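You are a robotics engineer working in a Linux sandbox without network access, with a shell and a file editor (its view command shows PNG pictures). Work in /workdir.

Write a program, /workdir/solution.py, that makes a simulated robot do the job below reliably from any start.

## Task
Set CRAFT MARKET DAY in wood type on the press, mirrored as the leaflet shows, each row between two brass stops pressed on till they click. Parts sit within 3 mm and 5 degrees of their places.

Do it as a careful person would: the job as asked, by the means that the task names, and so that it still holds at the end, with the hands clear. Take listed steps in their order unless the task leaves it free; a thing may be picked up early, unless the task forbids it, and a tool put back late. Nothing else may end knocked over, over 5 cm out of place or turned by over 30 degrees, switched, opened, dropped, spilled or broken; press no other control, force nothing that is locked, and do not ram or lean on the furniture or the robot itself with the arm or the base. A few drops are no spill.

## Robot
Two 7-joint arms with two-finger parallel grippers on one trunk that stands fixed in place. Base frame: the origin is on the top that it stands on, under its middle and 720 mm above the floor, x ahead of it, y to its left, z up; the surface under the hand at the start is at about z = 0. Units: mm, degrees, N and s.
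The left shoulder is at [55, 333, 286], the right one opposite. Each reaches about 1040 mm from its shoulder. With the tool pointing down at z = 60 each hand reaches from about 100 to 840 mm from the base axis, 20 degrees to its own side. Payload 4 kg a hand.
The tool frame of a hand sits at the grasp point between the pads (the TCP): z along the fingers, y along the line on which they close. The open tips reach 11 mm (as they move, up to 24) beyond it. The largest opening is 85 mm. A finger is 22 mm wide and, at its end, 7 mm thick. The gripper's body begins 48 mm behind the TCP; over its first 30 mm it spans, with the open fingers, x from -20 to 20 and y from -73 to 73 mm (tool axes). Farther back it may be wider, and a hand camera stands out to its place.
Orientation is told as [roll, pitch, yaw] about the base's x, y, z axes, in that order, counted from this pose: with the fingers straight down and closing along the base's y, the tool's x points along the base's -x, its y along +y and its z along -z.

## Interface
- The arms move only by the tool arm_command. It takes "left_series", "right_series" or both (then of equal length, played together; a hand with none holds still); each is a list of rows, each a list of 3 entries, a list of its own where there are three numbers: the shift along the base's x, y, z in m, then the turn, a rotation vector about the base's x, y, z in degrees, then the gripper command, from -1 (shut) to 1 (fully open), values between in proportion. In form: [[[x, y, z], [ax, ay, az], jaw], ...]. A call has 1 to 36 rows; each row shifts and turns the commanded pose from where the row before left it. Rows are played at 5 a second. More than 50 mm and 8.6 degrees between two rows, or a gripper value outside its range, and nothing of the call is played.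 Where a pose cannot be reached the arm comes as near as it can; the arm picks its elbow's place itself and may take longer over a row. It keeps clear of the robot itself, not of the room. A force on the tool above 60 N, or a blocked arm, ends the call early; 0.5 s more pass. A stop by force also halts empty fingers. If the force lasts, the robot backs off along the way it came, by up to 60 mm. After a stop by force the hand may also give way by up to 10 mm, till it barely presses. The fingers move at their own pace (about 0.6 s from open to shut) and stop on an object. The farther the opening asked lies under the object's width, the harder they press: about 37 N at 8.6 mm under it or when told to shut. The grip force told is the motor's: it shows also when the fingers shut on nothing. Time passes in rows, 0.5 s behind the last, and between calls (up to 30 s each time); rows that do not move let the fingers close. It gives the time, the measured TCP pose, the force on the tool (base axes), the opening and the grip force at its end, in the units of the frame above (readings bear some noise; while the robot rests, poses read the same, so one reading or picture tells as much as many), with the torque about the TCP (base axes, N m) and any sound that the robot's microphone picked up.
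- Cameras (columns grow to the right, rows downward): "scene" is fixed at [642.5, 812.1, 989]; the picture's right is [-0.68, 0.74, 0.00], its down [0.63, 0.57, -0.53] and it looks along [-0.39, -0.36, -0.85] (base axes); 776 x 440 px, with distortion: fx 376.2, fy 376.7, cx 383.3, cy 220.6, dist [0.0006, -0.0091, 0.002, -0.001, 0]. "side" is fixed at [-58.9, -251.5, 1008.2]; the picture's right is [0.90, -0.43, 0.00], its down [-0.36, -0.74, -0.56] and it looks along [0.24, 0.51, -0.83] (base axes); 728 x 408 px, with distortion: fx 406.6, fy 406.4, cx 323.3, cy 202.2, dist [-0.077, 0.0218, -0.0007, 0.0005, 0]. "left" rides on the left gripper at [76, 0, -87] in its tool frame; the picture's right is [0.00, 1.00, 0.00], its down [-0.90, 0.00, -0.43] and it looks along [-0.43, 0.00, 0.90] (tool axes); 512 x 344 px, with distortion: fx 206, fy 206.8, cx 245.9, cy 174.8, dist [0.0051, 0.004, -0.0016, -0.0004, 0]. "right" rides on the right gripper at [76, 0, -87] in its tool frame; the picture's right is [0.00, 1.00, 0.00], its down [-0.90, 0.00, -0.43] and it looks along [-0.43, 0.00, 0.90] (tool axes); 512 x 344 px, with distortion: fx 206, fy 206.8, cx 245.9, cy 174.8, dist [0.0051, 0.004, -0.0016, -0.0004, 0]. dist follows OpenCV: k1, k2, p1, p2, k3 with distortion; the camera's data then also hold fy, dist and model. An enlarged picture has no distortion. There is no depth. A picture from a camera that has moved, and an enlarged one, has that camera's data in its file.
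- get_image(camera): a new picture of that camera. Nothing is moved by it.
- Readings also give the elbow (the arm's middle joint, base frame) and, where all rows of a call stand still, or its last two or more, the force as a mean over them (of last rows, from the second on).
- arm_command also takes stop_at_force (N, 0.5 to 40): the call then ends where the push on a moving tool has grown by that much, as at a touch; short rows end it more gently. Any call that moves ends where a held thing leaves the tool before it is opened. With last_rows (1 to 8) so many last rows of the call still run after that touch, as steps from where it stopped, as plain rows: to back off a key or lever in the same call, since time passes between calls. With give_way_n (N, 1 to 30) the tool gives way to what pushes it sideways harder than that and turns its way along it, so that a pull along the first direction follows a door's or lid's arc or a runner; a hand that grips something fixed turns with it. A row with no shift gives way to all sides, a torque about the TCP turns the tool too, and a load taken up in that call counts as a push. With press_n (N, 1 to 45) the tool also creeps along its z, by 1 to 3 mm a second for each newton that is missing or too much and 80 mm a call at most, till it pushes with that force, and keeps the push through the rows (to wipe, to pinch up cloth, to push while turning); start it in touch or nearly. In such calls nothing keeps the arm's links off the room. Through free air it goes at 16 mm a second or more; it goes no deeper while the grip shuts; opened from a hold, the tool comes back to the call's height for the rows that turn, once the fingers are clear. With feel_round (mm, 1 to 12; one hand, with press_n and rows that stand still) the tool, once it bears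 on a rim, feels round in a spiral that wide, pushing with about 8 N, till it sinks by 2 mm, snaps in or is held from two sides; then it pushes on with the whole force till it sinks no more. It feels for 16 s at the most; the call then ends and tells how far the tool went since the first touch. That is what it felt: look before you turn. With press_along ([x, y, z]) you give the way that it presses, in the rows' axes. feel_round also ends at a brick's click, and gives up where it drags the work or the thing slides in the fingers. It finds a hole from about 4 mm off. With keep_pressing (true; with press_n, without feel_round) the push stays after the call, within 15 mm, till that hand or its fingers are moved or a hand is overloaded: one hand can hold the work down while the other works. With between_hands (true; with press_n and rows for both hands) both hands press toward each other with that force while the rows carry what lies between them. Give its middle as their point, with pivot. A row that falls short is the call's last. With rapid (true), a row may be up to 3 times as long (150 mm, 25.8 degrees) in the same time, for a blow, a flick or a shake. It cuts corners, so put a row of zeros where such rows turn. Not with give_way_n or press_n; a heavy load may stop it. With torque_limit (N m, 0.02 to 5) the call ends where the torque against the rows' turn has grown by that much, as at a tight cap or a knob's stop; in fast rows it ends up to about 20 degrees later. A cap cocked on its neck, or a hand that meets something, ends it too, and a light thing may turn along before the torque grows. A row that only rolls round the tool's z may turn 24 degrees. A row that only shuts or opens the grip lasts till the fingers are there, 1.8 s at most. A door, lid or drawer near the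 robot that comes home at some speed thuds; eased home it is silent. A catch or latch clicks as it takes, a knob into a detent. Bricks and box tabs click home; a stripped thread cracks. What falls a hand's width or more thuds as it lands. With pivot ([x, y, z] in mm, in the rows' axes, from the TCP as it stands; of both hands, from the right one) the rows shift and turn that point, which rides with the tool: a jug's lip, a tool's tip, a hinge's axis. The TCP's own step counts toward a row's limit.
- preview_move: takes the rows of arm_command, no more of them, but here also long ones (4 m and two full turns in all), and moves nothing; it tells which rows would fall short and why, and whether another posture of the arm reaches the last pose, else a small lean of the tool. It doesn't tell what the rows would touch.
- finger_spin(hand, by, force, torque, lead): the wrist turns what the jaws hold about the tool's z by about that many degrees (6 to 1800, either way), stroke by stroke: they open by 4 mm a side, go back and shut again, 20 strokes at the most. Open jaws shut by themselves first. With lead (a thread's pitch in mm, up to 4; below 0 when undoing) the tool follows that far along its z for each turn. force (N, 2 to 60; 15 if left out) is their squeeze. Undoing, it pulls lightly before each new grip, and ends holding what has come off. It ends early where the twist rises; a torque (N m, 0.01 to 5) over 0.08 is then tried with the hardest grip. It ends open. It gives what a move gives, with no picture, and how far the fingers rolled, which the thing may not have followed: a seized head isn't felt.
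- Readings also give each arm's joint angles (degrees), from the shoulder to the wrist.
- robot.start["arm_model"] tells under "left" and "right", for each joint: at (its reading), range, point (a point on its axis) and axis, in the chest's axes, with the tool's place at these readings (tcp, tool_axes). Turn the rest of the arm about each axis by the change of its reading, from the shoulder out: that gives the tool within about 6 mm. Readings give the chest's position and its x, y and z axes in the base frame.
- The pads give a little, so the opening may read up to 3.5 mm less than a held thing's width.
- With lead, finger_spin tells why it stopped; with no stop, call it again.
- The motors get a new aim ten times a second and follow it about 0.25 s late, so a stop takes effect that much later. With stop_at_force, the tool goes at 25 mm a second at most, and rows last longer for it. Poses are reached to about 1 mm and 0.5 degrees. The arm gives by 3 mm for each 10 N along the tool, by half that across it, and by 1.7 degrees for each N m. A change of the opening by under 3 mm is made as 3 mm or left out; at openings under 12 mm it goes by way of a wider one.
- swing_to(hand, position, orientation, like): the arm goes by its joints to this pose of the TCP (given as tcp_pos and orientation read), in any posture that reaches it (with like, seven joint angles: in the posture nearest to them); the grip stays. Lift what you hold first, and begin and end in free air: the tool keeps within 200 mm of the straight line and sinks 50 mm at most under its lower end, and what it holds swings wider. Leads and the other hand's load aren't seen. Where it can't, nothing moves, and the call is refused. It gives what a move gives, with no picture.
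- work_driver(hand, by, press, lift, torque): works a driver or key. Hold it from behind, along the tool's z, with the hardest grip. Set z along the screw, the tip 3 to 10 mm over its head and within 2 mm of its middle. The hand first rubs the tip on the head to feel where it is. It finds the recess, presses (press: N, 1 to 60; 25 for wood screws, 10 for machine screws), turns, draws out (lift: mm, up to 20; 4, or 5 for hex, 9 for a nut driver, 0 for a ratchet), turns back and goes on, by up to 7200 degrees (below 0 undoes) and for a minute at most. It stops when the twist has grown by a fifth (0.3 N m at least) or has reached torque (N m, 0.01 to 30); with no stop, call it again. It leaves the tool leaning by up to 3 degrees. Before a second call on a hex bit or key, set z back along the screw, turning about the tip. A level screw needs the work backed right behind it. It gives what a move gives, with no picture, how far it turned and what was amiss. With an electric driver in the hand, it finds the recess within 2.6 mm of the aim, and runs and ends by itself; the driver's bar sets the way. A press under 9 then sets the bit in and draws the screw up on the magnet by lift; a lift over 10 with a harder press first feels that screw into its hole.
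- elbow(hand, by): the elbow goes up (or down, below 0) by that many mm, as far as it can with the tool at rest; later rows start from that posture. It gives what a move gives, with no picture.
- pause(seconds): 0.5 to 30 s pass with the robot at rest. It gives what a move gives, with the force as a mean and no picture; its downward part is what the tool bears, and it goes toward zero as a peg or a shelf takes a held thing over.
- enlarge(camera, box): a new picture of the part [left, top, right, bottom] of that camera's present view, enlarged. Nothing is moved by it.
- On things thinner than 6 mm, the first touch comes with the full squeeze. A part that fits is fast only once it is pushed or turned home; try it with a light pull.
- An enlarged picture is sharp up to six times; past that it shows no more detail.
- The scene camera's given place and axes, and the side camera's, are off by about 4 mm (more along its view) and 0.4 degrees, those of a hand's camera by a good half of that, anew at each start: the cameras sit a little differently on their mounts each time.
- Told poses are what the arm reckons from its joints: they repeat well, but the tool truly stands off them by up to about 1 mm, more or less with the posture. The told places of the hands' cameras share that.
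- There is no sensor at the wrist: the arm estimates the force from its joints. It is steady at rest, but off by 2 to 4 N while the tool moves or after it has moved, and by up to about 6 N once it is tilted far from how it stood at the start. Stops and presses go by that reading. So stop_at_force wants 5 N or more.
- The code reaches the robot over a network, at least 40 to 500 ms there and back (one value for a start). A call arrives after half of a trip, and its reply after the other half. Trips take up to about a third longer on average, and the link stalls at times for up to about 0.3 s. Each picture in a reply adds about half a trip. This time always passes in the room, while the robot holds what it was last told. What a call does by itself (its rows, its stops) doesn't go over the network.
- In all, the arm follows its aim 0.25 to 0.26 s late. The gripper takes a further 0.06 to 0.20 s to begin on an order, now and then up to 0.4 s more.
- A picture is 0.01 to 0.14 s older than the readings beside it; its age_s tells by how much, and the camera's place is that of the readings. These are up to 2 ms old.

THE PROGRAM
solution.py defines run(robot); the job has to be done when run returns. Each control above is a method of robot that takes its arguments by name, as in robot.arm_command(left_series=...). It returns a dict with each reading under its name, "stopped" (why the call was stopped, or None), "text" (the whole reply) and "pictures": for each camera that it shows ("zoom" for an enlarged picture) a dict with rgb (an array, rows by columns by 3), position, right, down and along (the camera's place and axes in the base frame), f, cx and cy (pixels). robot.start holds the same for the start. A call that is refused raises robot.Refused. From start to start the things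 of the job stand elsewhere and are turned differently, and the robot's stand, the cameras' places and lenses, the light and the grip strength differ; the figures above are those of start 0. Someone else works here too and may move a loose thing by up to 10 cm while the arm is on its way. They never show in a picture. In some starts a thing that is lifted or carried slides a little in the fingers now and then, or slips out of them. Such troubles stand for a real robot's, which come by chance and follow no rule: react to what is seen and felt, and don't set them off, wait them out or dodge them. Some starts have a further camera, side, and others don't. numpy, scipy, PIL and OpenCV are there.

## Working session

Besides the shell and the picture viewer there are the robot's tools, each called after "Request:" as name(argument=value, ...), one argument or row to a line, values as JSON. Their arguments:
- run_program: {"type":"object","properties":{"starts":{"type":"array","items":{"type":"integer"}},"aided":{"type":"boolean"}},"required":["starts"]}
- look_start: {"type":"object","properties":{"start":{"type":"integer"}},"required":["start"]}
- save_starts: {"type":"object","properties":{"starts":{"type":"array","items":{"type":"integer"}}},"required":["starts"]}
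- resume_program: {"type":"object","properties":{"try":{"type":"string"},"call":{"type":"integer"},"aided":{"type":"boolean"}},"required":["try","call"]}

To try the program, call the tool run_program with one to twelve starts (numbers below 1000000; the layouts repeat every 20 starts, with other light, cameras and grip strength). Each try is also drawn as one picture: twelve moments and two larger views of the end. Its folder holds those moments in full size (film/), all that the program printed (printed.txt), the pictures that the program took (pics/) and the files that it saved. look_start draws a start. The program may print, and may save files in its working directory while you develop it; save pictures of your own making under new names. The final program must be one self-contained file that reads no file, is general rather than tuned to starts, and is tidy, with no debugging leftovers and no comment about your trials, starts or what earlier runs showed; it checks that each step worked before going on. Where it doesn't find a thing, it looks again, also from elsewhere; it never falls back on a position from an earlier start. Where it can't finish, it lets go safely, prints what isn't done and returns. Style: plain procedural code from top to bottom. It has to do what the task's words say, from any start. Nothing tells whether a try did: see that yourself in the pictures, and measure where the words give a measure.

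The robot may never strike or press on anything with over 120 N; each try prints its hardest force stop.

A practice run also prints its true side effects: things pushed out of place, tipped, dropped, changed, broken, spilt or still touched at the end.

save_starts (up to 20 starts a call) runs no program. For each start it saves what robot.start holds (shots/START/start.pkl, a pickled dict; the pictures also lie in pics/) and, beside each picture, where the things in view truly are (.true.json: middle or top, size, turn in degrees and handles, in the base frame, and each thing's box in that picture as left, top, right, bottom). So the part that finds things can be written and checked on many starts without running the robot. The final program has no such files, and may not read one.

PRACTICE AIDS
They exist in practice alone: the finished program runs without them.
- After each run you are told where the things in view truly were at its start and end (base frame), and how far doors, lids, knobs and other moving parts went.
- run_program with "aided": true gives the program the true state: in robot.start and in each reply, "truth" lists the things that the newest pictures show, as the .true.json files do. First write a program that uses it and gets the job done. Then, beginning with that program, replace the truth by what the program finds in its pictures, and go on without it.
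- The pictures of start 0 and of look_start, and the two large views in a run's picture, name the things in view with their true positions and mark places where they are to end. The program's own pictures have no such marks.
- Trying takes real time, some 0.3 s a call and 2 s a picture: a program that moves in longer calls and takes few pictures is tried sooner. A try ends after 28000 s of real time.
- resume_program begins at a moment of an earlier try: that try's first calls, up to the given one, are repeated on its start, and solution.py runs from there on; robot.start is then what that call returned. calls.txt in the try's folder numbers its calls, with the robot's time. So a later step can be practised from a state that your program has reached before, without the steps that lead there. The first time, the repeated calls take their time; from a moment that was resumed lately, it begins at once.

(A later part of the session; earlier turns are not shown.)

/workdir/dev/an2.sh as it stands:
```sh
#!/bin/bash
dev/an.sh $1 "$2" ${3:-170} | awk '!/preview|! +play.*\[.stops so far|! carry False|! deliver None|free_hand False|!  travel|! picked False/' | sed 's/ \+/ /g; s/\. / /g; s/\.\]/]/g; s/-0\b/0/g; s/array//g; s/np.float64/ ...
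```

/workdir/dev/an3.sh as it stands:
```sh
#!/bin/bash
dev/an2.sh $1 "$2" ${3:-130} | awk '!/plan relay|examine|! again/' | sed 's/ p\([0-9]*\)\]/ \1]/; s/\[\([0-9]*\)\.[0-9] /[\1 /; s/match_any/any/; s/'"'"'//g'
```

```bash
cd /workdir && cat src/s9_hand.py src/sa_main.py
```

```text
# ---------------------------------------------------------------- handling a part

def settle(job, hand, goal):
    """Moves to a tool pose nearby and makes up for what the arm falls short."""
    for _ in range(2):
        if norm(six_of(inv(goal) @ tool_now(job, hand))) > 0.5:
            move(job, hand, goal)


def push(job, hand, force, seconds, **options):
    rows = rows_through(job, hand, [np.eye(4)] * round(5 * seconds + 1))
    return play(job, hand, rows, press_n=force, press_along=[0, 0, -1], **options)


def height_over(job, hand, tool):
    return tool_now(job, hand)[2, 3] - tool[2, 3]


def lift_off(job, hand, rise):
    """Raises the hand; after a push, the first part of the way only takes the strain out of the arm."""
    goal = shift(z=rise) @ tool_now(job, hand)
    for _ in range(5):
        if height_over(job, hand, goal) < -4:
            move(job, hand, shift(z=-height_over(job, hand, goal)) @ tool_now(job, hand))


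def is_holding(job, plan):
    return opening_now(job, plan.hand) > 8


def shun(job, plan, pose):
    """Notes that the planned grip did not work at this pose of the part."""
    job.shunned.append((plan.hand, pose @ plan.grip))
    return False


def loaded_shape(plan):
    return hand_shape(round(plan.span)) + (balls(apply(plan.in_hand, hull_of(plan.kind))),)


def can_deliver(job, plan):
    """Whether the arm, now above the part, would get through the rest of the plan."""
    hand, over_end = plan.hand, raised(plan.kind, plan.end) @ plan.grip
    things = obstacles(job, hand, plan.part)
    for climb in (0, 60, 250):
        for way in routes(job, hand, tool_now(job, hand), over_end, loaded_shape(plan), things, climb, twist_now(job, hand)):
            down = way[-1] - (0, 0, over_end[2, 3] - (plan.end @ plan.grip)[2, 3], 0, 0, 0)
            if can_follow(job, hand, np.vstack([way, down])):
                return True
    return False


def pick_up(job, plan):
    """Looks at the part from above, grips it and lifts it; False if things are not as planned."""
    hand, kind = plan.hand, plan.kind
    set_opening(job, hand, plan.span + JAW_ROOM)
    if not reach(job, hand, lifted(kind, plan.start, plan.start @ plan.grip, plan.slanted)):
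        return shun(job, plan, plan.start)
    if not can_deliver(job, plan):
        return shun(job, plan, plan.end)
    pic = look(job, hand, centre_of(plan.part), 1.5)
    part = see_again(job, pic, plan.part)
    if part is None:
        shun(job, plan, plan.start)
        return doubt(job, plan.part)
    start = part.pose @ inv(plan.part.pose) @ plan.start
    tool = pic.to_arm @ start @ plan.grip
    if norm(six_of(inv(plan.start) @ start)) > 10:
        return False
    if clearance(job, hand, tool[None], hand_shape(round(plan.span + JAW_ROOM)), obstacles(job, hand, part))[0] < 0:
        return shun(job, plan, plan.start)
    # The fingers come down within the plane of their pads.
    above = tool @ shift(z=-28) if plan.slanted else shift(*(28 * ((0, 0, 1) - tool[2, 1] * tool[:3, 1]))) @ tool
    clear = lifted(kind, start, tool, plan.slanted)
    move(job, hand, above)
    move(job, hand, tool, 5, stop_at_force=8)
    gripped = norm(six_of(inv(tool) @ tool_now(job, hand))) < 2.5
    if gripped:
        set_opening(job, hand, 0)
        gripped = -4 < opening_now(job, hand) - plan.span < 2.5
    if not gripped:
        set_opening(job, hand, plan.span + JAW_ROOM)
        move(job, hand, above)
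        move(job, hand, clear)
        shun(job, plan, plan.start)
        return doubt(job, part)
    plan.in_hand = inv(tool_now(job, hand)) @ pic.to_arm @ start
    plan.in_hand[1, 3] = inv(plan.grip)[1, 3]
    forget(job, part)
    job.held = plan
    move(job, hand, clear, 20)
    return True


def let_go(job, plan, rise):
    set_opening(job, plan.hand, plan.span + JAW_ROOM)
    job.held = None
    lift_off(job, plan.hand, rise)


def carry(job, plan, pose):
    """Takes the held part to above a pose, low over the bench if there is such a way."""
    for climb in (0, 60, 250):
        goal = raised(plan.kind, pose) @ plan.grip
        if is_holding(job, plan) and travel(job, plan.hand, goal, loaded_shape(plan), climb=climb):
            return is_holding(job, plan)
    return False


def lay_down(job, plan, pose):
    """Lays the held part on the bench; it may have slid in the fingers on the way."""
    hand, tool = plan.hand, pose @ plan.grip
    if not carry(job, plan, pose):
        return False
    move(job, hand, shift(z=30) @ tool)
    move(job, hand, shift(z=-8) @ tool, 3, stop_at_force=6)
    if not is_holding(job, plan):
        return False
    if height_over(job, hand, tool) > 22:
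        job.hints.append(pose[:3, 3])
        move(job, hand, raised(plan.kind, pose) @ plan.grip)
        return False
    let_go(job, plan, 45)
    job.loose.append(Record(kind=plan.kind, pose=shift(z=-lowest(plan.kind, pose)) @ pose, range=np.inf))
    return True


def free_hand(job):
    """Lays down what a hand still holds; tells whether there was nothing to lose or that worked."""
    plan = job.held
    if plan is None:
        return True
    hand, here = plan.hand, tool_now(job, plan.hand) @ inv(plan.grip)
    if is_holding(job, plan):
        lift_off(job, hand, CARRY_HEIGHT - lowest(plan.kind, here))
        poses, costs = strain_on_bench(job, plan, free_spots(job))
        costs += [apart(pose, here) / 200 for pose in poses]
        costs += abs(wrap(headings(poses @ plan.grip) - headings(tool_now(job, hand)))) / 200
        for index in np.argsort(costs)[:60:10]:
            if is_holding(job, plan) and lay_down(job, plan, poses[index]):
                return True
    if is_holding(job, plan):
        move(job, hand, shift(z=-lowest(plan.kind, tool_now(job, hand) @ inv(plan.grip))) @ tool_now(job, hand), 3, stop_at_force=6)
    job.last_seen[plan.kind] = tool_now(job, hand)[:3, 3]
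    let_go(job, plan, 40)
    return False


def drag_out(job, part):
    """Draws a stray part out of a corner in which it can't be gripped; False if there is no way to try that."""
    for drag in cheapest([drag for hand in HANDS for drag in drags(job, hand, part)], 6):
        set_opening(job, drag.hand, 0)
        if reach(job, drag.hand, shift(z=6) @ drag.tool):
            move(job, drag.hand, shift(z=-6) @ drag.tool, 2, stop_at_force=5)
            steps = [shift(*point) for point in np.linspace((0, 0, 0), drag.way, 16)]
            play(job, drag.hand, rows_through(job, drag.hand, steps), press_n=7, press_along=[0, 0, -1])
            lift_off(job, drag.hand, 15)
            doubt(job, part)
            return True
    return False


# ---------------------------------------------------------------- setting a part on the press

def find_press_again(job, pic, part, press, spread):
    """The press as a picture shows it round a part, which counts for more than what the arm reckons."""
    edges = press_edges([(other.kind, inv(job.press) @ other.pose) for other in job.placed if other is not part])
    return fit([cover(pic, [apply(part.pose, body_of(part.kind))], 3)], press, edges, spread * np.repeat((1, 0.2), 3))


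def find_held(pic, kind, expected):
    """The pose of the held part, which may have slid and swung between the pads, and its share of edges."""
    spread = (1.5, 1.5, 1, 1, 1, 0.01) if kind == STOP else (2, 1, 2, 0.5, 3, 0.5)
    search = [(0, 6, 1), (1, 2, 1), (2, 4, 1)] + ([] if kind == STOP else [(4, 8, 2)])
    best, most = fit([pic], expected, part_edges(kind, EITHER), spread, search)
    if most < 0.75:
        for x, z, angle in itertools.product((0, -6, 6), (0, -7) if kind == STOP else (0, -7, -14), (0, -18, 18)):
            guess = expected @ shift(x, 0, z) @ middle_of(kind) @ turn(y=angle) @ inv(middle_of(kind))
            pose, share = fit([pic], guess, part_edges(kind, EITHER), spread, search)
            if share > most + 0.1:
                best, most = pose, share
    return best, most


def sight(job, plan):
    """Finds the held part and the press from one place; gives the part's goal in the arm's reckoning, or None."""
    hand, kind = plan.hand, plan.kind
    wide, close = look(job, hand), look(job, hand, (plan.end + tool_now(job, hand) @ plan.in_hand)[:3, 3] / 2, 2.2)
    pose, share = find_held(close, kind, close.tool @ plan.in_hand)
    press, press_share = find_press_again(job, wide, Record(kind=kind, pose=pose), job.press, 1.5)
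    if share < 0.5 or press_share < 0.45:
        return None
    press, _ = find_press_again(job, close, Record(kind=kind, pose=pose), press, 0.4)
    plan.in_hand = inv(close.tool) @ pose
    place = close.to_arm @ press @ inv(job.press) @ plan.end
    # The arm knows the height better than a camera that looks from above.
    place[2, 3] = plan.end[2, 3]
    return place


def leeway(job, plan):
    """The sideways shift with which a part comes down clear of its neighbour in the row."""
    side = np.sign((inv(job.press) @ plan.end)[0, 3]) if plan.kind == STOP else -1
    lag = max((-(inv(part.goal) @ part.pose)[0, 3] for part in job.placed if apart(part.goal, plan.end) < 50), default=0)
    return shift(*(side * np.clip(2 + lag, 2.5, 6) * job.press[:3, 0]))


def seat_letter(job, plan, tool):
    """Lowers the letter onto the bar beside its place and slides it up to its neighbour."""
    hand, beside = plan.hand, leeway(job, plan) @ tool
    move(job, hand, shift(z=max(height_over(job, hand, tool) - 8, 30)) @ beside)
    move(job, hand, shift(z=7) @ beside, 5, stop_at_force=8)
    if height_over(job, hand, tool) > 10 or not is_holding(job, plan):
        return False
    settle(job, hand, shift(z=7) @ beside)
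    move(job, hand, shift(z=-3.5) @ beside, 1.5, stop_at_force=5)
    if height_over(job, hand, tool) > 1.6 and is_holding(job, plan):
        # The letter may stand on top of the bar: feel across it for the groove.
        across = [shift(*(1.5 * math.sin(angle) * job.press[:3, 1])) for angle in np.linspace(0, 2 * np.pi, 17)]
        play(job, hand, rows_through(job, hand, across), press_n=6, press_along=[0, 0, -1])
    if height_over(job, hand, tool) > 2.6 or not is_holding(job, plan):
        return False
    home = shift(z=height_over(job, hand, tool) + 0.3) @ shift(*(0.4 * job.press[:3, 0])) @ tool
    move(job, hand, home, 1, stop_at_force=8)
    return True


def seat_stop(job, plan, tool):
    """Lowers the stop beside the end of its row, brings it over its pin and slips it on."""
    hand, beside = plan.hand, leeway(job, plan) @ tool
    move(job, hand, shift(z=max(height_over(job, hand, tool) - 8, 26)) @ beside)
    move(job, hand, shift(z=11.5) @ beside, 4, stop_at_force=8)
    if height_over(job, hand, tool) > 13.5 or not is_holding(job, plan):
        return False
    settle(job, hand, shift(z=11.5) @ tool)
    push(job, hand, 9, 1.8)
    if height_over(job, hand, tool) > 4.5 and is_holding(job, plan):
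        push(job, hand, 10, 1, feel_round=3)
    return height_over(job, hand, tool) < 4.5 and apart(tool_now(job, hand), tool) < 5 and is_holding(job, plan)


def deliver(job, plan):
    """Carries the held part to its goal, seats it and lets go; gives its place in the arm's reckoning, or None."""
    hand, seat = plan.hand, seat_stop if plan.kind == STOP else seat_letter
    if carry(job, plan, plan.end):
        over = tool_now(job, hand)
        for aside in (0, 0, 0.7, -0.7):
            place = sight(job, plan) if is_holding(job, plan) else None
            if place is None:
                break
            tool, shape = place @ shift(y=aside) @ inv(plan.in_hand), hand_shape(round(plan.span))
            gap = clearance(job, hand, (plan.end @ inv(plan.in_hand))[None], shape, obstacles(job, hand))[0]
            if gap < -2 or not can_follow(job, hand, straight_to(job, hand, tool)):
                break
            if seat(job, plan, tool):
                let_go(job, plan, 36)
                return place
            if is_holding(job, plan):
                lift_off(job, hand, -height_over(job, hand, over))
    job.upset = True
    set_opening(job, hand, 0)
    if is_holding(job, plan):
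        shun(job, plan, plan.end)
    elif plan.kind == STOP and apart(tool_now(job, hand), plan.end @ plan.grip) < 15:
        # A stop that has slipped out of the fingers over its pin may have dropped onto it.
        let_go(job, plan, 36)
        return plan.end
    return None


def press_home(job, part, place, first_hand, clicks):
    """Presses on the middle of a stop with shut fingers, in various ways till it clicks; tells whether it did."""
    choices = list(itertools.product((0, -20, 10, 20, 30, 40, 50), (0, -2, 2, -4, 4)))
    tips = np.array([shift(aside) @ fingertip(tilt) for tilt, aside in choices])
    top = shift(*place[:2, 3], STOP_SEAT + STOP_HEIGHT + 2) @ turn(z=yaw_of(place))
    tools = (lookalikes(STOP, top)[:, None] @ tips).reshape(-1, 4, 4)
    poorness = np.resize([(tilt / 25) ** 2 + (tilt != 0) + (aside / 2) ** 2 for tilt, aside in choices], len(tools))
    stages = [shift(z=height) @ tools for height in (-2, 10, 25)]
    costs = {hand: strain(job, hand, stages, hand_shape(0), obstacles(job, hand, part, parked=True)) + poorness
             + abs(wrap(headings(tools) - headings(tool_now(job, hand)))) / 90 + 3 * (hand != first_hand) for hand in HANDS}
    for _ in range(6):
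        hand = min(HANDS, key=lambda hand: costs[hand].min())
        if job.clicks > clicks or not np.isfinite(costs[hand].min()):
            break
        tool = tools[costs[hand].argmin()]
        costs[hand] += 4 * np.exp(-abs(wrap(headings(tools) - headings(tool))) / 30)
        set_opening(job, hand, 0)
        if reach(job, hand, shift(z=5) @ tool):
            for force in (25, 35, 45):
                if job.clicks == clicks:
                    push(job, hand, force, 2)
            lift_off(job, hand, 25)
    return job.clicks > clicks


def in_place(job, pic, part):
    """Measures where a set part lies; False if it is off or can't be made out."""
    if share_in_sight(pic, part) < 0.7 or norm(centre_of(part) - pic.pose[:3, 3]) > 260:
        return False
    press, press_share = find_press_again(job, pic, part, job.press, 1.5)
    goal = press @ inv(job.press) @ part.goal
    spread = (2, 2, 1, 1, 1, 0.01) if part.kind == STOP else (2, 2, 1.5, 2, 1, 2)
    pose, share = fit([pic], goal, part_edges(part.kind), spread, [(0, 5, 1), (1, 2, 1), (2, 4, 1)])
    if share < 0.5 or press_share < 0.45:
        return False
    off = six_of(inv(goal) @ pose)
    sits = bool(np.all(abs(off) < ((3, 3, 5, 6, 6, 1) if part.kind == STOP else (4.5, 2, 3.5, 3.5, 5, 3))))
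    part.pose = part.goal @ (shift(off[0] * (part.kind != STOP)) if sits else nudge(off))
    return sits


def first_astray(job, parts, pic=None):
    """Looks over set parts, from several sides where in doubt; gives the first that is not in its place."""
    for part in parts:
        for distance_off in (170, 200, 180, None):
            if pic is not None and in_place(job, pic, part):
                break
            if distance_off is None:
                return part
            pic = scan(job, centre_of(part), distance_off, 1.5)
    return None


# ---------------------------------------------------------------- the job

def steps_of(job):
    """The leaflet's steps: name, kind and goal of each part."""
    stops = [Record(name=f"the {'right' if x > 0 else 'left'} stop of {word}", kind=STOP, goal=job.press @ shift(x, y, STOP_SEAT))
             for (x, y), (word, _) in zip(PINS, ROWS * 2)]
    letters = []
    for (word, y), (x, _) in zip(ROWS, PINS):
        x -= WIDTH[STOP] / 2 + PLAY
        for kind in word:
            letters.append(Record(name=f"the {kind} of {word}", kind=kind, goal=job.press @ shift(x - WIDTH[kind] / 2, y, BED)))
            x -= WIDTH[kind] + PLAY
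    return stops[:3] + letters + stops[3:]


def open_steps(job):
    return [step for step in job.steps if all(step.name != part.name for part in job.placed)]


def set_letters(job):
    return [part for part in job.placed if part.kind != STOP]


def take_back(job, part):
    """Counts a part that is not in its place as loose again, and with a letter all that follows in its row."""
    for other in list(job.placed):
        x, y, _ = (inv(part.goal) @ other.goal)[:3, 3]
        if other is part or (part.kind != STOP and abs(y) < 20 and x < 0):
            job.placed = [kept for kept in job.placed if kept is not other]
            job.loose.append(Record(kind=other.kind, pose=other.pose, range=np.inf))


def set_part(job, step, plan):
    """Sets the held part and checks that it sits."""
    clicks = job.clicks
    place = deliver(job, plan)
    if place is None:
        return
    part = Record(**vars(step), pose=step.goal)
    job.placed.append(part)
    sits = first_astray(job, [part], look(job, plan.hand, centre_of(part), 1.2)) is None
    if sits and (step.kind != STOP or press_home(job, part, place, plan.hand, clicks)):
        job.shunned = []
        # All letters are looked over before the last stops close the rows, and again at the end.
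        job.upset |= step is job.steps[-4] or not open_steps(job)
    else:
        shun(job, plan, plan.end)
        take_back(job, part)
        if job.upset and not sits:
            doubt(job, part)


def strays_of(job):
    return [part for part in job.loose if is_stray(part)]


def next_plan(job, step):
    """Stray parts are put right first; then the step's part is set, or laid down for a better grip."""
    if all(part.kind != step.kind for part in job.loose):
        search(job, step.kind, 54)
    for _ in range(4):
        for part in strays_of(job):
            if part.kind == STOP and abs(lean_of(part.pose) - 90) < 45:
                look_at_end(job, part)
        for plan_for, part in itertools.product((rescue_plan, clearing_plan), strays_of(job)[::-1]):
            plan = plan_for(job, part)
            if plan is not None:
                return plan
        if not any(drag_out(job, part) for part in strays_of(job)):
            break
    return choose_plan(job, step.kind, step.goal)


def work_on(job, step):
    plan = next_plan(job, step)
    if plan is None:
        raise Trouble("a part that is needed can't be found or reached")
    if not pick_up(job, plan):
        return
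    if plan.final:
        set_part(job, step, plan)
    elif not lay_down(job, plan, plan.end):
        shun(job, plan, plan.end)
    if not free_hand(job):
        job.upset = True
        search(job, plan.kind, 20)


def get_ready(job):
    job.press, _ = find_press(job.views)
    job.leaflet, _ = find_leaflet(job.views, job.press)
    for hand in HANDS:
        job.home[hand] = home_of(job, hand)
    calibrate(job)
    survey(job)
    job.leaflet, _ = find_leaflet(job.views, job.press)
    search_all(job, 8)
    job.steps = steps_of(job)


def look_over(job):
    """After an upset: finds what is missing and checks that the set letters are still in their places."""
    job.upset = False
    search_all(job, 4)
    part = first_astray(job, set_letters(job))
    if part:
        take_back(job, part)


def set_type(job):
    tries = collections.Counter()
    while open_steps(job):
        step = open_steps(job)[0]
        tries[step.name] += 1
        if tries[step.name] > 40:
            raise Trouble(f"{step.name} does not go into its place")
        if tries[step.name] % 10 == 0:
            survey(job)
            search_all(job, 8)
        work_on(job, step)
        if job.upset and not strays_of(job):
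            look_over(job)


def run(robot):
    job = new_job(robot)
    try:
        get_ready(job)
        set_type(job)
    except (Trouble, robot.Refused) as trouble:
        print("Gave up:", trouble)
        print("Not done:", ", ".join(step.name for step in open_steps(job)) or "the whole job")
    try:
        free_hand(job)
        for hand in HANDS:
            park(job, hand)
    except (Trouble, robot.Refused) as trouble:
        print("The hands could not be taken away:", trouble)
```

```bash
cd /workdir && cp -r src src_039 && dev/an3.sh 039 118 150 | head -90
```

```text
== runs/039_start118
 # right stop of CRAFT
[175 20] ! play SLIP (stop, ([211., 102., 86., 0., 0., 0]), 0.0, 0.0)
[177 20] ! play left [211 101 86 0 0 0] [1.0, 0.4, 0.1] 0.0 []
[217 23] !stray stop [211 124 10 -72 67 72] lean 90 low 0.2
[231 25] !stray stop [211 124 10 -71 68 71] lean 90 low 0.1
[280 27] !stray stop [122 -206 10 -70 69 70] lean 90 low 0.1
 # R of CRAFT
[527 51] ! slid [0.38 -1.56 0 0.15 0.44 0.09] in hand [0.18 0.06 10.71 0.36 -1.17 0.31]
 # F of CRAFT
[628 66] !any [F] [316 58 22] [63, 64, 65] (F, ([40.1, -86.1, 9.2]), 1, 0.82)
[704 71] !any [F] [356 58 22] [68, 69, 70] None
[772 76] ! slid [0.36 0.24 0 0.48 0.03 0.27] in hand [0.15 0.5 4.66 0.01 -2.8 0.07]
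 # T of CRAFT
[804 80] ! free_hand True [-65 72 84 0 0 0]
 # M of MARKET
[869 89] ! slid [0.04 -1.36 0 0.06 0.5 0.26] in hand [-1.09 1.08 15.8 1.06 0.18 0.78]
 # A of MARKET
[893 91] ! play SLIP (A, ([205., -106., 86., 5., 0., 0]), 35.3, 0.0)
[895 91] ! play right [205 -106 86 5 0 0] [0.3, 2.6, 0.4] 0.0 []
 # K of MARKET
[1025 106] ! slid [-1.12 0.79 0 0.06 0.4 0.1 ] in hand [-3.34 0.07 7.66 0.16 1.3 0.04]
 # T of MARKET
[1097 114] ! slid [-1.42 -1.17 0 0.03 0.23 0.1 ] in hand [-4.04 0.12 5.07 0.23 3.2 0.28]
 # D of DAY
[1128 118] ! slid [0.33 0.66 0 0.32 0.44 0.15] in hand [1.09 0.44 6.32 0.16 0.04 0.14]
 # A of DAY
[1166 122] ! slid [0.94 -1.11 0 0.24 0 0.07] in hand [-3.76 0.11 6.55 0.11 2.46 0.07]
 # left stop of CRAFT
 # left stop of MARKET
[1339 138] ! play SLIP (stop, ([-149., 10., 88., -6., 0., 0]), 0.0, 0.0)
[1340 138] ! play left [-148 10 88 -6 0 0] [0.9, -1.3, -1.0] 0.0 []
[1405 146] !stray stop [-192 76 14 0 -180 0] lean 180 low 0.1
[1453 148] !stray stop [-272 38 10 -48 -81 -48] lean 90 low 0.0
[1502 150] !stray stop [-237 -46 10 -90 53 90] lean 90 low 0.0
[1519 151] ! play SLIP (stop, ([-250., -28., 92., -61., -40., 0]), 0.0, 0.0)
[1521 151] ! play right [-250 -28 92 -61 -40 0] [2.2, 0.1, 0.2] 0.0 []
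[1521 151] ! lay_down False
 # left stop of DAY
[1712 171] END
```

```bash
cd /workdir && for s in 113 104 107 116 102 111 103 105; do dev/an3.sh 039 $s 130 | head -24; done
```

```text
== runs/039_start113
 # right stop of MARKET
[158 16] ! play SLIP (stop, ([219., -162., 88., -29., 0., 0]), 0.0, 0.0)
[159 16] ! play right [219 -162 88 -29 0 0] [-1.9, 1.0, 0.9] 0.0 []
[184 18] !stray stop [252 -153 14 0 -180 0] lean 180 low 0.0
[215 20] !stray stop [252 -153 14 138 116 0] lean 180 low 0.1
[246 22] !stray stop [254 -155 14 -84 159 0] lean 180 low 0.0
[303 24] !stray stop [250 43 10 24 -88 24] lean 90 low 0.1
 # R of MARKET
[670 62] ! play SLIP (R, ([143., -3., 88., -172., -20., 0]), 14.8, 0.0)
[672 62] ! play left [143 -3 88 -172 -20 0] [-2.1, -2.2, -1.6] 0.0 []
 # A of DAY
 # left stop of DAY
[1151 115] END
== runs/039_start104
 # right stop of DAY
[172 20] ! play SLIP (stop, ([244., 44., 87., -30., 0., 0]), 0.0, 0.0)
[173 20] ! play right [244 44 87 -30 0 0] [0.1, -1.0, 0.6] 0.0 []
[187 21] !stray stop [275 79 14 0 -180 0] lean 180 low 0.0
[236 23] !stray stop [239 8 10 68 -70 68] lean 90 low 0.2
 # F of CRAFT
[412 41] ! play SLIP (F, ([408., -63., 85., -150., 0., 0]), 16.5, 0.0)
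[414 41] ! play left [408 -63 85 -150 0 0] [0.9, 1.1, -2.0] 0.0 []
 # K of MARKET
[616 64] ! play SLIP (K, ([-387., 57., 89., -170., 20., 0]), 36.3, 0.0)
[618 64] ! play left [-387 57 89 -170 20 0] [0.3, 2.2, 0.5] 0.0 []
 # Y of DAY
 # left stop of DAY
[1034 116] END
== runs/039_start107
 # C of CRAFT
[257 25] ! play SLIP (C, ([-493., 38., 88., 54., 10., 0]), 12.7, 0.0)
[259 25] ! play left [-493 38 88 54 10 0] [2.0, 2.3, -1.5] 0.0 []
 # A of MARKET
 # E of MARKET
[685 64] ! play SLIP (E, ([313., 143., 87., 32., 10., 0]), 26.4, 0.0)
[687 64] ! play right [313 143 87 32 10 0] [2.5, 0.3, -1.3] 0.0 []
 # A of DAY
[899 85] ! slid [0.12 1.04 0 0.14 0.04 0.26] in hand [-2.05 0.16 2.37 0.13 4.73 0.02]
 # Y of DAY
 # left stop of MARKET
[1093 101] ! play SLIP (stop, ([-240., -50., 91., -150., 50., 0]), 0.0, 0.0)
[1094 101] ! play left [-240 -49 91 -150 50 0] [-1.3, 1.4, 1.3] 0.0 []
 # left stop of DAY
[1289 121] END
== runs/039_start116
[202 26] !any [R] [302 16 22] [23, 24, 25] (R, ([95.7, -4.5, 8.7]), 180, 0.63)
 # R of MARKET
[663 76] !any [R] [298 12 22] [73, 74, 75] (R, ([95.7, -4.6, 11 ]), 1, 0.6)
 # E of MARKET
[829 89] ! doubt E
 # left stop of DAY
[1260 137] END
== runs/039_start102
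 # K of MARKET
[461 56] ! play SLIP (K, ([-369., 9., 88., -35., -20., 0]), 30.4, 0.0)
[462 56] ! play left [-369 9 88 -35 -20 0] [0.6, 0.1, -1.3] 0.0 []
 # A of DAY
[616 77] ! doubt A
 # left stop of DAY
[887 108] END
== runs/039_start111
 # A of CRAFT
[316 32] ! play SLIP (A, ([-235., 123., 86., 11., -10., 0]), 22.4, 0.0)
[317 32] ! play left [-234 122 87 11 -10 0] [0.1, 0.6, -1.5] 0.0 []
 # M of MARKET
[473 50] ! slid [0.82 0.15 0 0.06 0.61 0.02] in hand [-1.03 0.23 4.02 0.18 1.5 0.13]
 # K of MARKET
[576 62] ! slid [0.54 0 0 0.31 0.1 0.26] in hand [1.71 0.12 3.64 0.07 -2.04 0.21]
 # A of DAY
 # left stop of DAY
[1019 108] END
== runs/039_start103
 # A of DAY
 # Y of DAY
 # left stop of DAY
[1030 103] END
== runs/039_start105
 # A of MARKET
 # A of DAY
 # left stop of DAY
[1006 112] END
```

```bash
cd /workdir && awk '/STEP the F of CRAFT/{f=1} f{print} /STEP the T of CRAFT/{if(f)exit}' runs/039_start118/log.txt | grep -v "travel\|elbow\|    fit" | cut -c1-190 | head -50; echo; grep -v "travel\|elbow\|    fit" runs/039_start118/log.txt | cut -c1-170 | head -14
```

```text
[ 571.1  541 p56] STEP the F of CRAFT
[ 575.1  545 p57]  scan [ 0. -0. 20.] True ['F'] 13 [[462.0, -2.0], [316.0, 58.0], [322.0, 48.0], [500.0, 182.0], [356.0, 58.0], [380.0, 354.0], [466.0, -24.0], [508.0, 176.0]]
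[ 578.5  549 p58]  scan [ 0. -0. 20.] True ['F'] 13 [[462.0, -2.0], [316.0, 58.0], [322.0, 48.0], [500.0, 182.0], [356.0, 58.0], [380.0, 354.0], [466.0, -24.0], [508.0, 176.0]]
[ 588.5  556 p59]  scan [ 0. -0. 20.] True ['F'] 13 [[462.0, -2.0], [316.0, 58.0], [322.0, 48.0], [500.0, 182.0], [356.0, 58.0], [380.0, 354.0], [466.0, -24.0], [508.0, 176.0]]
[ 591.1  558 p60]  scan [  90. -170.   20.] True ['F'] 13 [[462.0, -2.0], [316.0, 58.0], [322.0, 48.0], [500.0, 182.0], [356.0, 58.0], [380.0, 354.0], [466.0, -24.0], [508.0, 176.0]]
[ 593.3  560 p61]  scan [ 250. -230.   20.] True ['F'] 13 [[462.0, -2.0], [316.0, 58.0], [322.0, 48.0], [500.0, 182.0], [356.0, 58.0], [380.0, 354.0], [466.0, -24.0], [508.0, 176.0]]
[ 600.3  565 p62]  scan [-250. -230.   20.] True ['F'] 13 [[462.0, -2.0], [316.0, 58.0], [322.0, 48.0], [500.0, 182.0], [356.0, 58.0], [380.0, 354.0], [466.0, -24.0], [508.0, 176.0]]
[ 608.7  571 p63]  scan [-340.   70.   20.] True ['F'] 13 [[462.0, -2.0], [316.0, 58.0], [322.0, 48.0], [500.0, 182.0], [356.0, 58.0], [380.0, 354.0], [466.0, -24.0], [508.0, 176.0]]
[ 608.7  571 p63] ! examine [316.  58.]
[ 624.8  579 p64]  scan [316.  58.  22.] True ['F'] 13 [[362.0, 24.0], [320.0, 48.0], [462.0, -2.0], [316.0, 58.0], [322.0, 48.0], [500.0, 182.0], [356.0, 58.0], [380.0, 354.0], [466.0, -24.
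[ 626.4  582 p65]  scan [316.  58.  22.] True ['F'] 13 [[376.0, 16.0], [322.0, 48.0], [362.0, 24.0], [320.0, 48.0], [462.0, -2.0], [316.0, 58.0], [322.0, 48.0], [500.0, 182.0], [356.0, 58.0]
[ 628.9  585 p66]  scan [316.  58.  22.] True ['F'] 13 [[318.0, 38.0], [376.0, 16.0], [322.0, 48.0], [362.0, 24.0], [320.0, 48.0], [462.0, -2.0], [316.0, 58.0], [322.0, 48.0], [500.0, 182.0]
[ 628.9  589 p66] !match_any ['F'] [316.  58.  22.] [63, 64, 65] ('F', array([ 40.1, -86.1,   9.2]), 1, 0.82)
[ 654.0  608 p67]  scan [330. 110.  20.] True ['F'] 13 [[500.0, 172.0], [318.0, 38.0], [376.0, 16.0], [322.0, 48.0], [362.0, 24.0], [320.0, 48.0], [462.0, -2.0], [316.0, 58.0], [322.0, 48.0]
[ 675.6  621 p68]  scan [ 330. -120.   20.] True ['F'] 13 [[464.0, -14.0], [500.0, 172.0], [318.0, 38.0], [376.0, 16.0], [322.0, 48.0], [362.0, 24.0], [320.0, 48.0], [462.0, -2.0], [316.0, 5
[ 675.6  621 p68] ! examine [356.  58.]
[ 700.1  636 p69]  scan [356.  58.  22.] True ['F'] 13 [[342.0, 6.0], [360.0, 56.0], [464.0, -14.0], [500.0, 172.0], [318.0, 38.0], [376.0, 16.0], [322.0, 48.0], [362.0, 24.0], [320.0, 48.0]
[ 702.1  638 p70]  scan [356.  58.  22.] True ['F'] 13 [[314.0, 4.0], [358.0, 56.0], [342.0, 6.0], [360.0, 56.0], [464.0, -14.0], [500.0, 172.0], [318.0, 38.0], [376.0, 16.0], [322.0, 48.0],
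[ 704.1  640 p71]  scan [356.  58.  22.] True ['F'] 13 [[340.0, 8.0], [360.0, 56.0], [314.0, 4.0], [358.0, 56.0], [342.0, 6.0], [360.0, 56.0], [464.0, -14.0], [500.0, 172.0], [318.0, 38.0], 
[ 704.1  645 p71] !match_any ['F'] [356.  58.  22.] [68, 69, 70] None
[ 704.1  645 p71] ! examine [314.   4.]
[ 704.1  645 p71]  scan [314.   4.  22.] False ['F'] 13 [[340.0, 8.0], [360.0, 56.0], [314.0, 4.0], [358.0, 56.0], [342.0, 6.0], [360.0, 56.0], [464.0, -14.0], [500.0, 172.0], [318.0, 38.0],
[ 704.1  645 p71]  scan [314.   4.  22.] False ['F'] 13 [[340.0, 8.0], [360.0, 56.0], [314.0, 4.0], [358.0, 56.0], [342.0, 6.0], [360.0, 56.0], [464.0, -14.0], [500.0, 172.0], [318.0, 38.0],
[ 704.1  645 p71]  scan [314.   4.  22.] False ['F'] 13 [[340.0, 8.0], [360.0, 56.0], [314.0, 4.0], [358.0, 56.0], [342.0, 6.0], [360.0, 56.0], [464.0, -14.0], [500.0, 172.0], [318.0, 38.0],
[ 725.1  664 p72]  scan [-340. -120.   20.] True ['F'] 13 [[340.0, 8.0], [360.0, 56.0], [314.0, 4.0], [358.0, 56.0], [342.0, 6.0], [360.0, 56.0], [464.0, -14.0], [500.0, 172.0], [318.0, 38.0
[ 725.1  664 p72] ! examine [376.  16.]
[ 725.1  664 p72]  scan [376.  16.  22.] False ['F'] 13 [[340.0, 8.0], [360.0, 56.0], [314.0, 4.0], [358.0, 56.0], [342.0, 6.0], [360.0, 56.0], [464.0, -14.0], [500.0, 172.0], [318.0, 38.0],
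[ 725.1  664 p72]  scan [376.  16.  22.] False ['F'] 13 [[340.0, 8.0], [360.0, 56.0], [314.0, 4.0], [358.0, 56.0], [342.0, 6.0], [360.0, 56.0], [464.0, -14.0], [500.0, 172.0], [318.0, 38.0],
[ 725.1  664 p72]  scan [376.  16.  22.] False ['F'] 13 [[340.0, 8.0], [360.0, 56.0], [314.0, 4.0], [358.0, 56.0], [342.0, 6.0], [360.0, 56.0], [464.0, -14.0], [500.0, 172.0], [318.0, 38.0],
[ 725.1  664 p72] ! examine [462.  -2.]
[ 735.1  674 p73]  scan [462.  -2.  22.] True [] 14 [[340.0, 8.0], [360.0, 56.0], [314.0, 4.0], [358.0, 56.0], [342.0, 6.0], [360.0, 56.0], [500.0, 172.0], [318.0, 38.0], [376.0, 16.0], [322
[ 735.1  674 p73]  plan F left 0.93 50.8 [  4.  -0.  27. 180. -20.   0.] [478.  -5.  27. 163. -20.  -0.] [-34.  72.  47. 180. -20.   0.]
[ 746.3  692 p74]   again F [-0.64 -0.29  0.43  0.02  0.06  0.02]
[ 754.3  694 p74]     play left {'stop_at_force': 8} [-0.59  0.15  0.33] [-1.3, -0.3, 0.1] 58.9 []
[ 757.3  697 p74]   picked True 50.8 [-0.17  0.01  0.58  0.02 -0.17  0.05]
[ 772.2  724 p76]     held [-2.61 -0.5  -3.64  0.01  2.62  0.12] 0.88
[ 772.2  724 p76] ! slid [-0.36 -0.24  0.    0.48  0.03 -0.27] in hand [-0.15  0.5   4.66 -0.01 -2.8  -0.07]
[ 775.4  727 p76]     play left {'stop_at_force': 8} [-2.32 -0.78  6.54] [-2.6, -1.1, 0.4] 50.8 []
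[ 779.5  732 p76]     play left {'stop_at_force': 5} [-2.22  0.02 -0.56] [-2.7, 0.9, 0.5] 50.8 ['stopped in row 8 (left hand): the force on the tool changed ']
[ 780.7  734 p76]     play left {'stop_at_force': 8} [ 0.38 -0.09 -0.36] [-2.0, 0.2, 0.1] 50.8 []
[ 783.6  737 p77]   in_place F True [ 1.02  0.    0.    0.    0.   -0.  ]
[ 783.6  737 p77] STEP the T of CRAFT

[  52.5   63 p7]  scan [330. 110.  20.] True ['stop', 'stop', 'stop', 'stop', 'C', 'A', 'F', 'T', 'M', 'A', 'R', 'K', 'T', 'A', 'Y'] 5 [[380.0, -110.0], [508.0, 176.0]]
[  73.2   83 p8]  scan [ 330. -120.   20.] True ['stop', 'stop', 'stop', 'C', 'F', 'T', 'A', 'K', 'T', 'A', 'Y'] 9 [[466.0, -24.0], [508.0, 176.0]]
[  81.0   90 p9]  scan [  90. -170.   20.] True ['stop', 'stop', 'C', 'F', 'T', 'A', 'K', 'T', 'A', 'Y'] 10 [[466.0, -24.0], [508.0, 176.0]]
[  84.7   94 p10]  scan [-340. -120.   20.] True ['stop', 'F'] 18 [[466.0, -24.0], [508.0, 176.0]]
[  93.5  101 p11]  scan [-340.   70.   20.] True ['F'] 19 [[466.0, -24.0], [508.0, 176.0]]
[ 103.8  109 p12]  scan [ 0. -0. 20.] True ['F'] 19 [[466.0, -24.0], [508.0, 176.0]]
[ 108.0  116 p13]  scan [ 0. -0. 20.] True ['F'] 19 [[466.0, -24.0], [508.0, 176.0]]
[ 113.2  122 p14]  scan [ 0. -0. 20.] True ['F'] 19 [[466.0, -24.0], [508.0, 176.0]]
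[ 116.3  126 p15]  scan [  90. -170.   20.] True ['F'] 19 [[466.0, -24.0], [508.0, 176.0]]
[ 118.5  130 p16]  scan [ 250. -230.   20.] True ['F'] 19 [[466.0, -24.0], [508.0, 176.0]]
[ 123.7  137 p17]  scan [-250. -230.   20.] True ['F'] 19 [[466.0, -24.0], [508.0, 176.0]]
[ 135.9  146 p18]  scan [-340.   70.   20.] True ['F'] 19 [[466.0, -24.0], [508.0, 176.0]]
[ 148.4  156 p19]  scan [330. 110.  20.] True ['F'] 19 [[356.0, 58.0], [380.0, 354.0], [466.0, -24.0], [508.0, 176.0]]
[ 148.4  156 p19] STEP the right stop of CRAFT
```

```bash
cd /workdir && grep -v "travel\|elbow\|    fit" runs/039_start116/log.txt | cut -c1-170 | head -26; awk '/STEP the R of MARKET/{f=1} f{print} /STEP the K of MARKET/{if(f)exit}' runs/039_start116/log.txt | grep -v "travel\|elbow\|    fit" | cut -c1-170 | head -30
```

```text
[  51.1   62 p7]  scan [330. 110.  20.] True ['stop', 'stop', 'stop', 'stop', 'C', 'R', 'A', 'F', 'T', 'M', 'A', 'R', 'K', 'T', 'D', 'A', 'Y'] 3 [[426.0, -134.0], [374.0,
[  71.0   88 p8]  scan [ 330. -120.   20.] True ['stop', 'stop', 'stop', 'stop', 'C', 'R', 'T', 'A', 'R', 'K', 'T', 'D', 'A', 'Y'] 6 [[194.0, -156.0], [362.0, -98.0], [26
[  77.4   96 p9]  scan [  90. -170.   20.] True ['stop', 'stop', 'stop', 'stop', 'C', 'T', 'A', 'R', 'K', 'T', 'D', 'A', 'Y'] 7 [[-206.0, -200.0], [182.0, -156.0], [240.0
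[  81.5  103 p10]  scan [-340. -120.   20.] True ['stop', 'R', 'K', 'T', 'D', 'Y'] 14 [[-250.0, -190.0], [-318.0, -62.0], [182.0, -156.0], [240.0, -4.0], [260.0, 0.0], [5
[  91.0  114 p11]  scan [-340.   70.   20.] True ['stop', 'R', 'D'] 17 [[182.0, -156.0], [240.0, -4.0], [260.0, 0.0], [504.0, 154.0], [254.0, 18.0], [464.0, 46.0], [508.0
[ 101.8  127 p12]  scan [ 0. -0. 20.] True ['R', 'D'] 18 [[240.0, -4.0], [260.0, 0.0], [504.0, 154.0], [254.0, 18.0], [464.0, 46.0], [508.0, 178.0]]
[ 105.7  133 p13]  scan [ 0. -0. 20.] True ['R', 'D'] 18 [[252.0, 38.0], [240.0, -4.0], [260.0, 0.0], [504.0, 154.0], [254.0, 18.0], [464.0, 46.0], [508.0, 178.0]]
[ 110.8  139 p14]  scan [ 0. -0. 20.] True ['R', 'D'] 18 [[242.0, 12.0], [252.0, 38.0], [260.0, 0.0], [504.0, 154.0], [254.0, 18.0], [464.0, 46.0], [508.0, 178.0]]
[ 113.1  143 p15]  scan [  90. -170.   20.] True ['R', 'D'] 18 [[242.0, 12.0], [252.0, 38.0], [260.0, 0.0], [504.0, 154.0], [254.0, 18.0], [464.0, 46.0], [508.0, 178.0]]
[ 113.1  143 p15] ! examine [242.  12.]
[ 128.7  157 p16]  scan [242.  12.  22.] True ['R'] 19 [[302.0, 16.0], [504.0, 154.0], [464.0, 46.0], [508.0, 178.0]]
[ 145.8  170 p17]  scan [ 0. -0. 20.] True ['R'] 19 [[302.0, 16.0], [504.0, 154.0], [464.0, 46.0], [508.0, 178.0]]
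[ 155.5  176 p18]  scan [ 0. -0. 20.] True ['R'] 19 [[302.0, 16.0], [504.0, 154.0], [464.0, 46.0], [508.0, 178.0]]
[ 158.9  179 p19]  scan [ 0. -0. 20.] True ['R'] 19 [[302.0, 16.0], [504.0, 154.0], [464.0, 46.0], [508.0, 178.0]]
[ 166.8  184 p20]  scan [  90. -170.   20.] True ['R'] 19 [[302.0, 16.0], [504.0, 154.0], [464.0, 46.0], [508.0, 178.0]]
[ 169.7  187 p21]  scan [-250. -230.   20.] True ['R'] 19 [[302.0, 16.0], [504.0, 154.0], [464.0, 46.0], [508.0, 178.0]]
[ 173.2  190 p22]  scan [ 250. -230.   20.] True ['R'] 19 [[314.0, 28.0], [354.0, 50.0], [302.0, 16.0], [504.0, 154.0], [464.0, 46.0], [508.0, 178.0]]
[ 186.6  205 p23]  scan [-340.   70.   20.] True ['R'] 19 [[314.0, 28.0], [354.0, 50.0], [302.0, 16.0], [504.0, 154.0], [464.0, 46.0], [508.0, 178.0]]
[ 186.6  205 p23] ! examine [302.  16.]
[ 196.8  217 p24]  scan [302.  16.  22.] True ['R'] 19 [[302.0, 12.0], [314.0, 28.0], [354.0, 50.0], [302.0, 16.0], [504.0, 154.0], [464.0, 46.0], [508.0, 178.0]]
[ 198.9  220 p25]  scan [302.  16.  22.] True ['R'] 19 [[312.0, 14.0], [444.0, 20.0], [358.0, 22.0], [302.0, 12.0], [314.0, 28.0], [354.0, 50.0], [302.0, 16.0], [504.0, 1
[ 202.9  223 p26]  scan [302.  16.  22.] True ['R'] 19 [[310.0, 12.0], [312.0, 14.0], [444.0, 20.0], [358.0, 22.0], [302.0, 12.0], [314.0, 28.0], [354.0, 50.0], [302.0, 1
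[ 202.9  230 p26] !match_any ['R'] [302.  16.  22.] [23, 24, 25] ('R', array([95.7, -4.5,  8.7]), 180, 0.63)
[ 202.9  230 p26] STEP the right stop of CRAFT
[ 202.9  233 p26]  plan stop left 0.4 20 [ 0.  0. 27.  0.  0.  0.] [231. 105.  27. -90.   0.   0.] [90. 72. 52.  0.  0.  0.]
[ 231.9  252 p27]   again stop [ 2.14 -1.22 -0.11 -0.02  0.01 -0.  ]
[ 587.8  612 p66] STEP the R of MARKET
[ 603.2  629 p67]  scan [ 0. -0. 20.] True ['R'] 9 [[298.0, 12.0], [466.0, 14.0], [380.0, 16.0], [304.0, 10.0], [310.0, 12.0], [312.0, 14.0], [444.0, 20.0], [358.0, 22.0]
[ 606.4  633 p68]  scan [ 0. -0. 20.] True ['R'] 9 [[298.0, 12.0], [466.0, 14.0], [380.0, 16.0], [304.0, 10.0], [310.0, 12.0], [312.0, 14.0], [444.0, 20.0], [358.0, 22.0]
[ 616.8  640 p69]  scan [ 0. -0. 20.] True ['R'] 9 [[298.0, 12.0], [466.0, 14.0], [380.0, 16.0], [304.0, 10.0], [310.0, 12.0], [312.0, 14.0], [444.0, 20.0], [358.0, 22.0]
[ 619.2  641 p70]  scan [  90. -170.   20.] True ['R'] 9 [[298.0, 12.0], [466.0, 14.0], [380.0, 16.0], [304.0, 10.0], [310.0, 12.0], [312.0, 14.0], [444.0, 20.0], [358.0,
[ 622.1  644 p71]  scan [-250. -230.   20.] True ['R'] 9 [[298.0, 12.0], [466.0, 14.0], [380.0, 16.0], [304.0, 10.0], [310.0, 12.0], [312.0, 14.0], [444.0, 20.0], [358.0,
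[ 630.2  649 p72]  scan [ 250. -230.   20.] True ['R'] 9 [[306.0, 28.0], [298.0, 12.0], [466.0, 14.0], [380.0, 16.0], [304.0, 10.0], [310.0, 12.0], [312.0, 14.0], [444.0,
[ 645.3  659 p73]  scan [-340.   70.   20.] True ['R'] 9 [[306.0, 28.0], [298.0, 12.0], [466.0, 14.0], [380.0, 16.0], [304.0, 10.0], [310.0, 12.0], [312.0, 14.0], [444.0,
[ 645.3  659 p73] ! examine [298.  12.]
[ 658.5  670 p74]  scan [298.  12.  22.] True ['R'] 9 [[308.0, 8.0], [306.0, 28.0], [298.0, 12.0], [466.0, 14.0], [380.0, 16.0], [304.0, 10.0], [310.0, 12.0], [312.0, 14.
[ 662.2  674 p75]  scan [298.  12.  22.] True ['R'] 9 [[314.0, 12.0], [308.0, 8.0], [306.0, 28.0], [298.0, 12.0], [466.0, 14.0], [380.0, 16.0], [304.0, 10.0], [310.0, 12.
[ 663.7  676 p76]  scan [298.  12.  22.] True ['R'] 9 [[318.0, 16.0], [442.0, 20.0], [314.0, 12.0], [308.0, 8.0], [306.0, 28.0], [298.0, 12.0], [466.0, 14.0], [380.0, 16.
[ 663.7  681 p76] !match_any ['R'] [298.  12.  22.] [73, 74, 75] ('R', array([95.7, -4.6, 11. ]), 1, 0.6)
[ 690.2  698 p77]  scan [330. 110.  20.] True ['R'] 9 [[466.0, 60.0], [500.0, 172.0], [396.0, 350.0], [318.0, 16.0], [442.0, 20.0], [314.0, 12.0], [308.0, 8.0], [306.0, 2
[ 713.1  712 p78]  scan [ 330. -120.   20.] True ['R'] 9 [[466.0, 60.0], [500.0, 172.0], [396.0, 350.0], [318.0, 16.0], [442.0, 20.0], [314.0, 12.0], [308.0, 8.0], [306.0
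[ 713.1  712 p78] ! examine [354.  50.]
[ 713.1  712 p78]  scan [354.  50.  22.] False ['R'] 9 [[466.0, 60.0], [500.0, 172.0], [396.0, 350.0], [318.0, 16.0], [442.0, 20.0], [314.0, 12.0], [308.0, 8.0], [306.0, 
[ 713.1  712 p78]  scan [354.  50.  22.] False ['R'] 9 [[466.0, 60.0], [500.0, 172.0], [396.0, 350.0], [318.0, 16.0], [442.0, 20.0], [314.0, 12.0], [308.0, 8.0], [306.0, 
[ 713.1  712 p78]  scan [354.  50.  22.] False ['R'] 9 [[466.0, 60.0], [500.0, 172.0], [396.0, 350.0], [318.0, 16.0], [442.0, 20.0], [314.0, 12.0], [308.0, 8.0], [306.0, 
[ 713.1  712 p78] ! examine [380.  16.]
[ 713.1  712 p78]  scan [380.  16.  22.] False ['R'] 9 [[466.0, 60.0], [500.0, 172.0], [396.0, 350.0], [318.0, 16.0], [442.0, 20.0], [314.0, 12.0], [308.0, 8.0], [306.0, 
[ 713.1  712 p78]  scan [380.  16.  22.] False ['R'] 9 [[466.0, 60.0], [500.0, 172.0], [396.0, 350.0], [318.0, 16.0], [442.0, 20.0], [314.0, 12.0], [308.0, 8.0], [306.0, 
[ 713.1  712 p78]  scan [380.  16.  22.] False ['R'] 9 [[466.0, 60.0], [500.0, 172.0], [396.0, 350.0], [318.0, 16.0], [442.0, 20.0], [314.0, 12.0], [308.0, 8.0], [306.0, 
[ 719.0  716 p79]  scan [-340. -120.   20.] True ['R'] 9 [[466.0, 60.0], [500.0, 172.0], [396.0, 350.0], [318.0, 16.0], [442.0, 20.0], [314.0, 12.0], [308.0, 8.0], [306.0
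[ 719.0  716 p79] ! examine [442.  20.]
[ 739.8  728 p80]  scan [442.  20.  22.] True [] 10 [[500.0, 172.0], [396.0, 350.0], [318.0, 16.0], [314.0, 12.0], [308.0, 8.0], [306.0, 28.0], [298.0, 12.0], [380.0, 16.
[ 739.8  728 p80]  plan R right 1.68 50.8 [  4.  -0.  27. 180. -20.   0.] [ 475.   41.   27. -143.  -20.   -0.] [  8.   0.  47. 180. -20.   0.]
[ 752.9  745 p81]   again R [-1.16 -0.25  0.45  0.02 -0.03 -0.13]
[ 759.5  747 p81]     play right {'stop_at_force': 8} [-0.13 -0.36 -0.52] [-0.9, -1.0, 1.7] 58.8 []
[ 762.5  751 p81]   picked True 50.8 [-0.27 -0.04  0.18 -0.11  0.01 -0.1 ]
```

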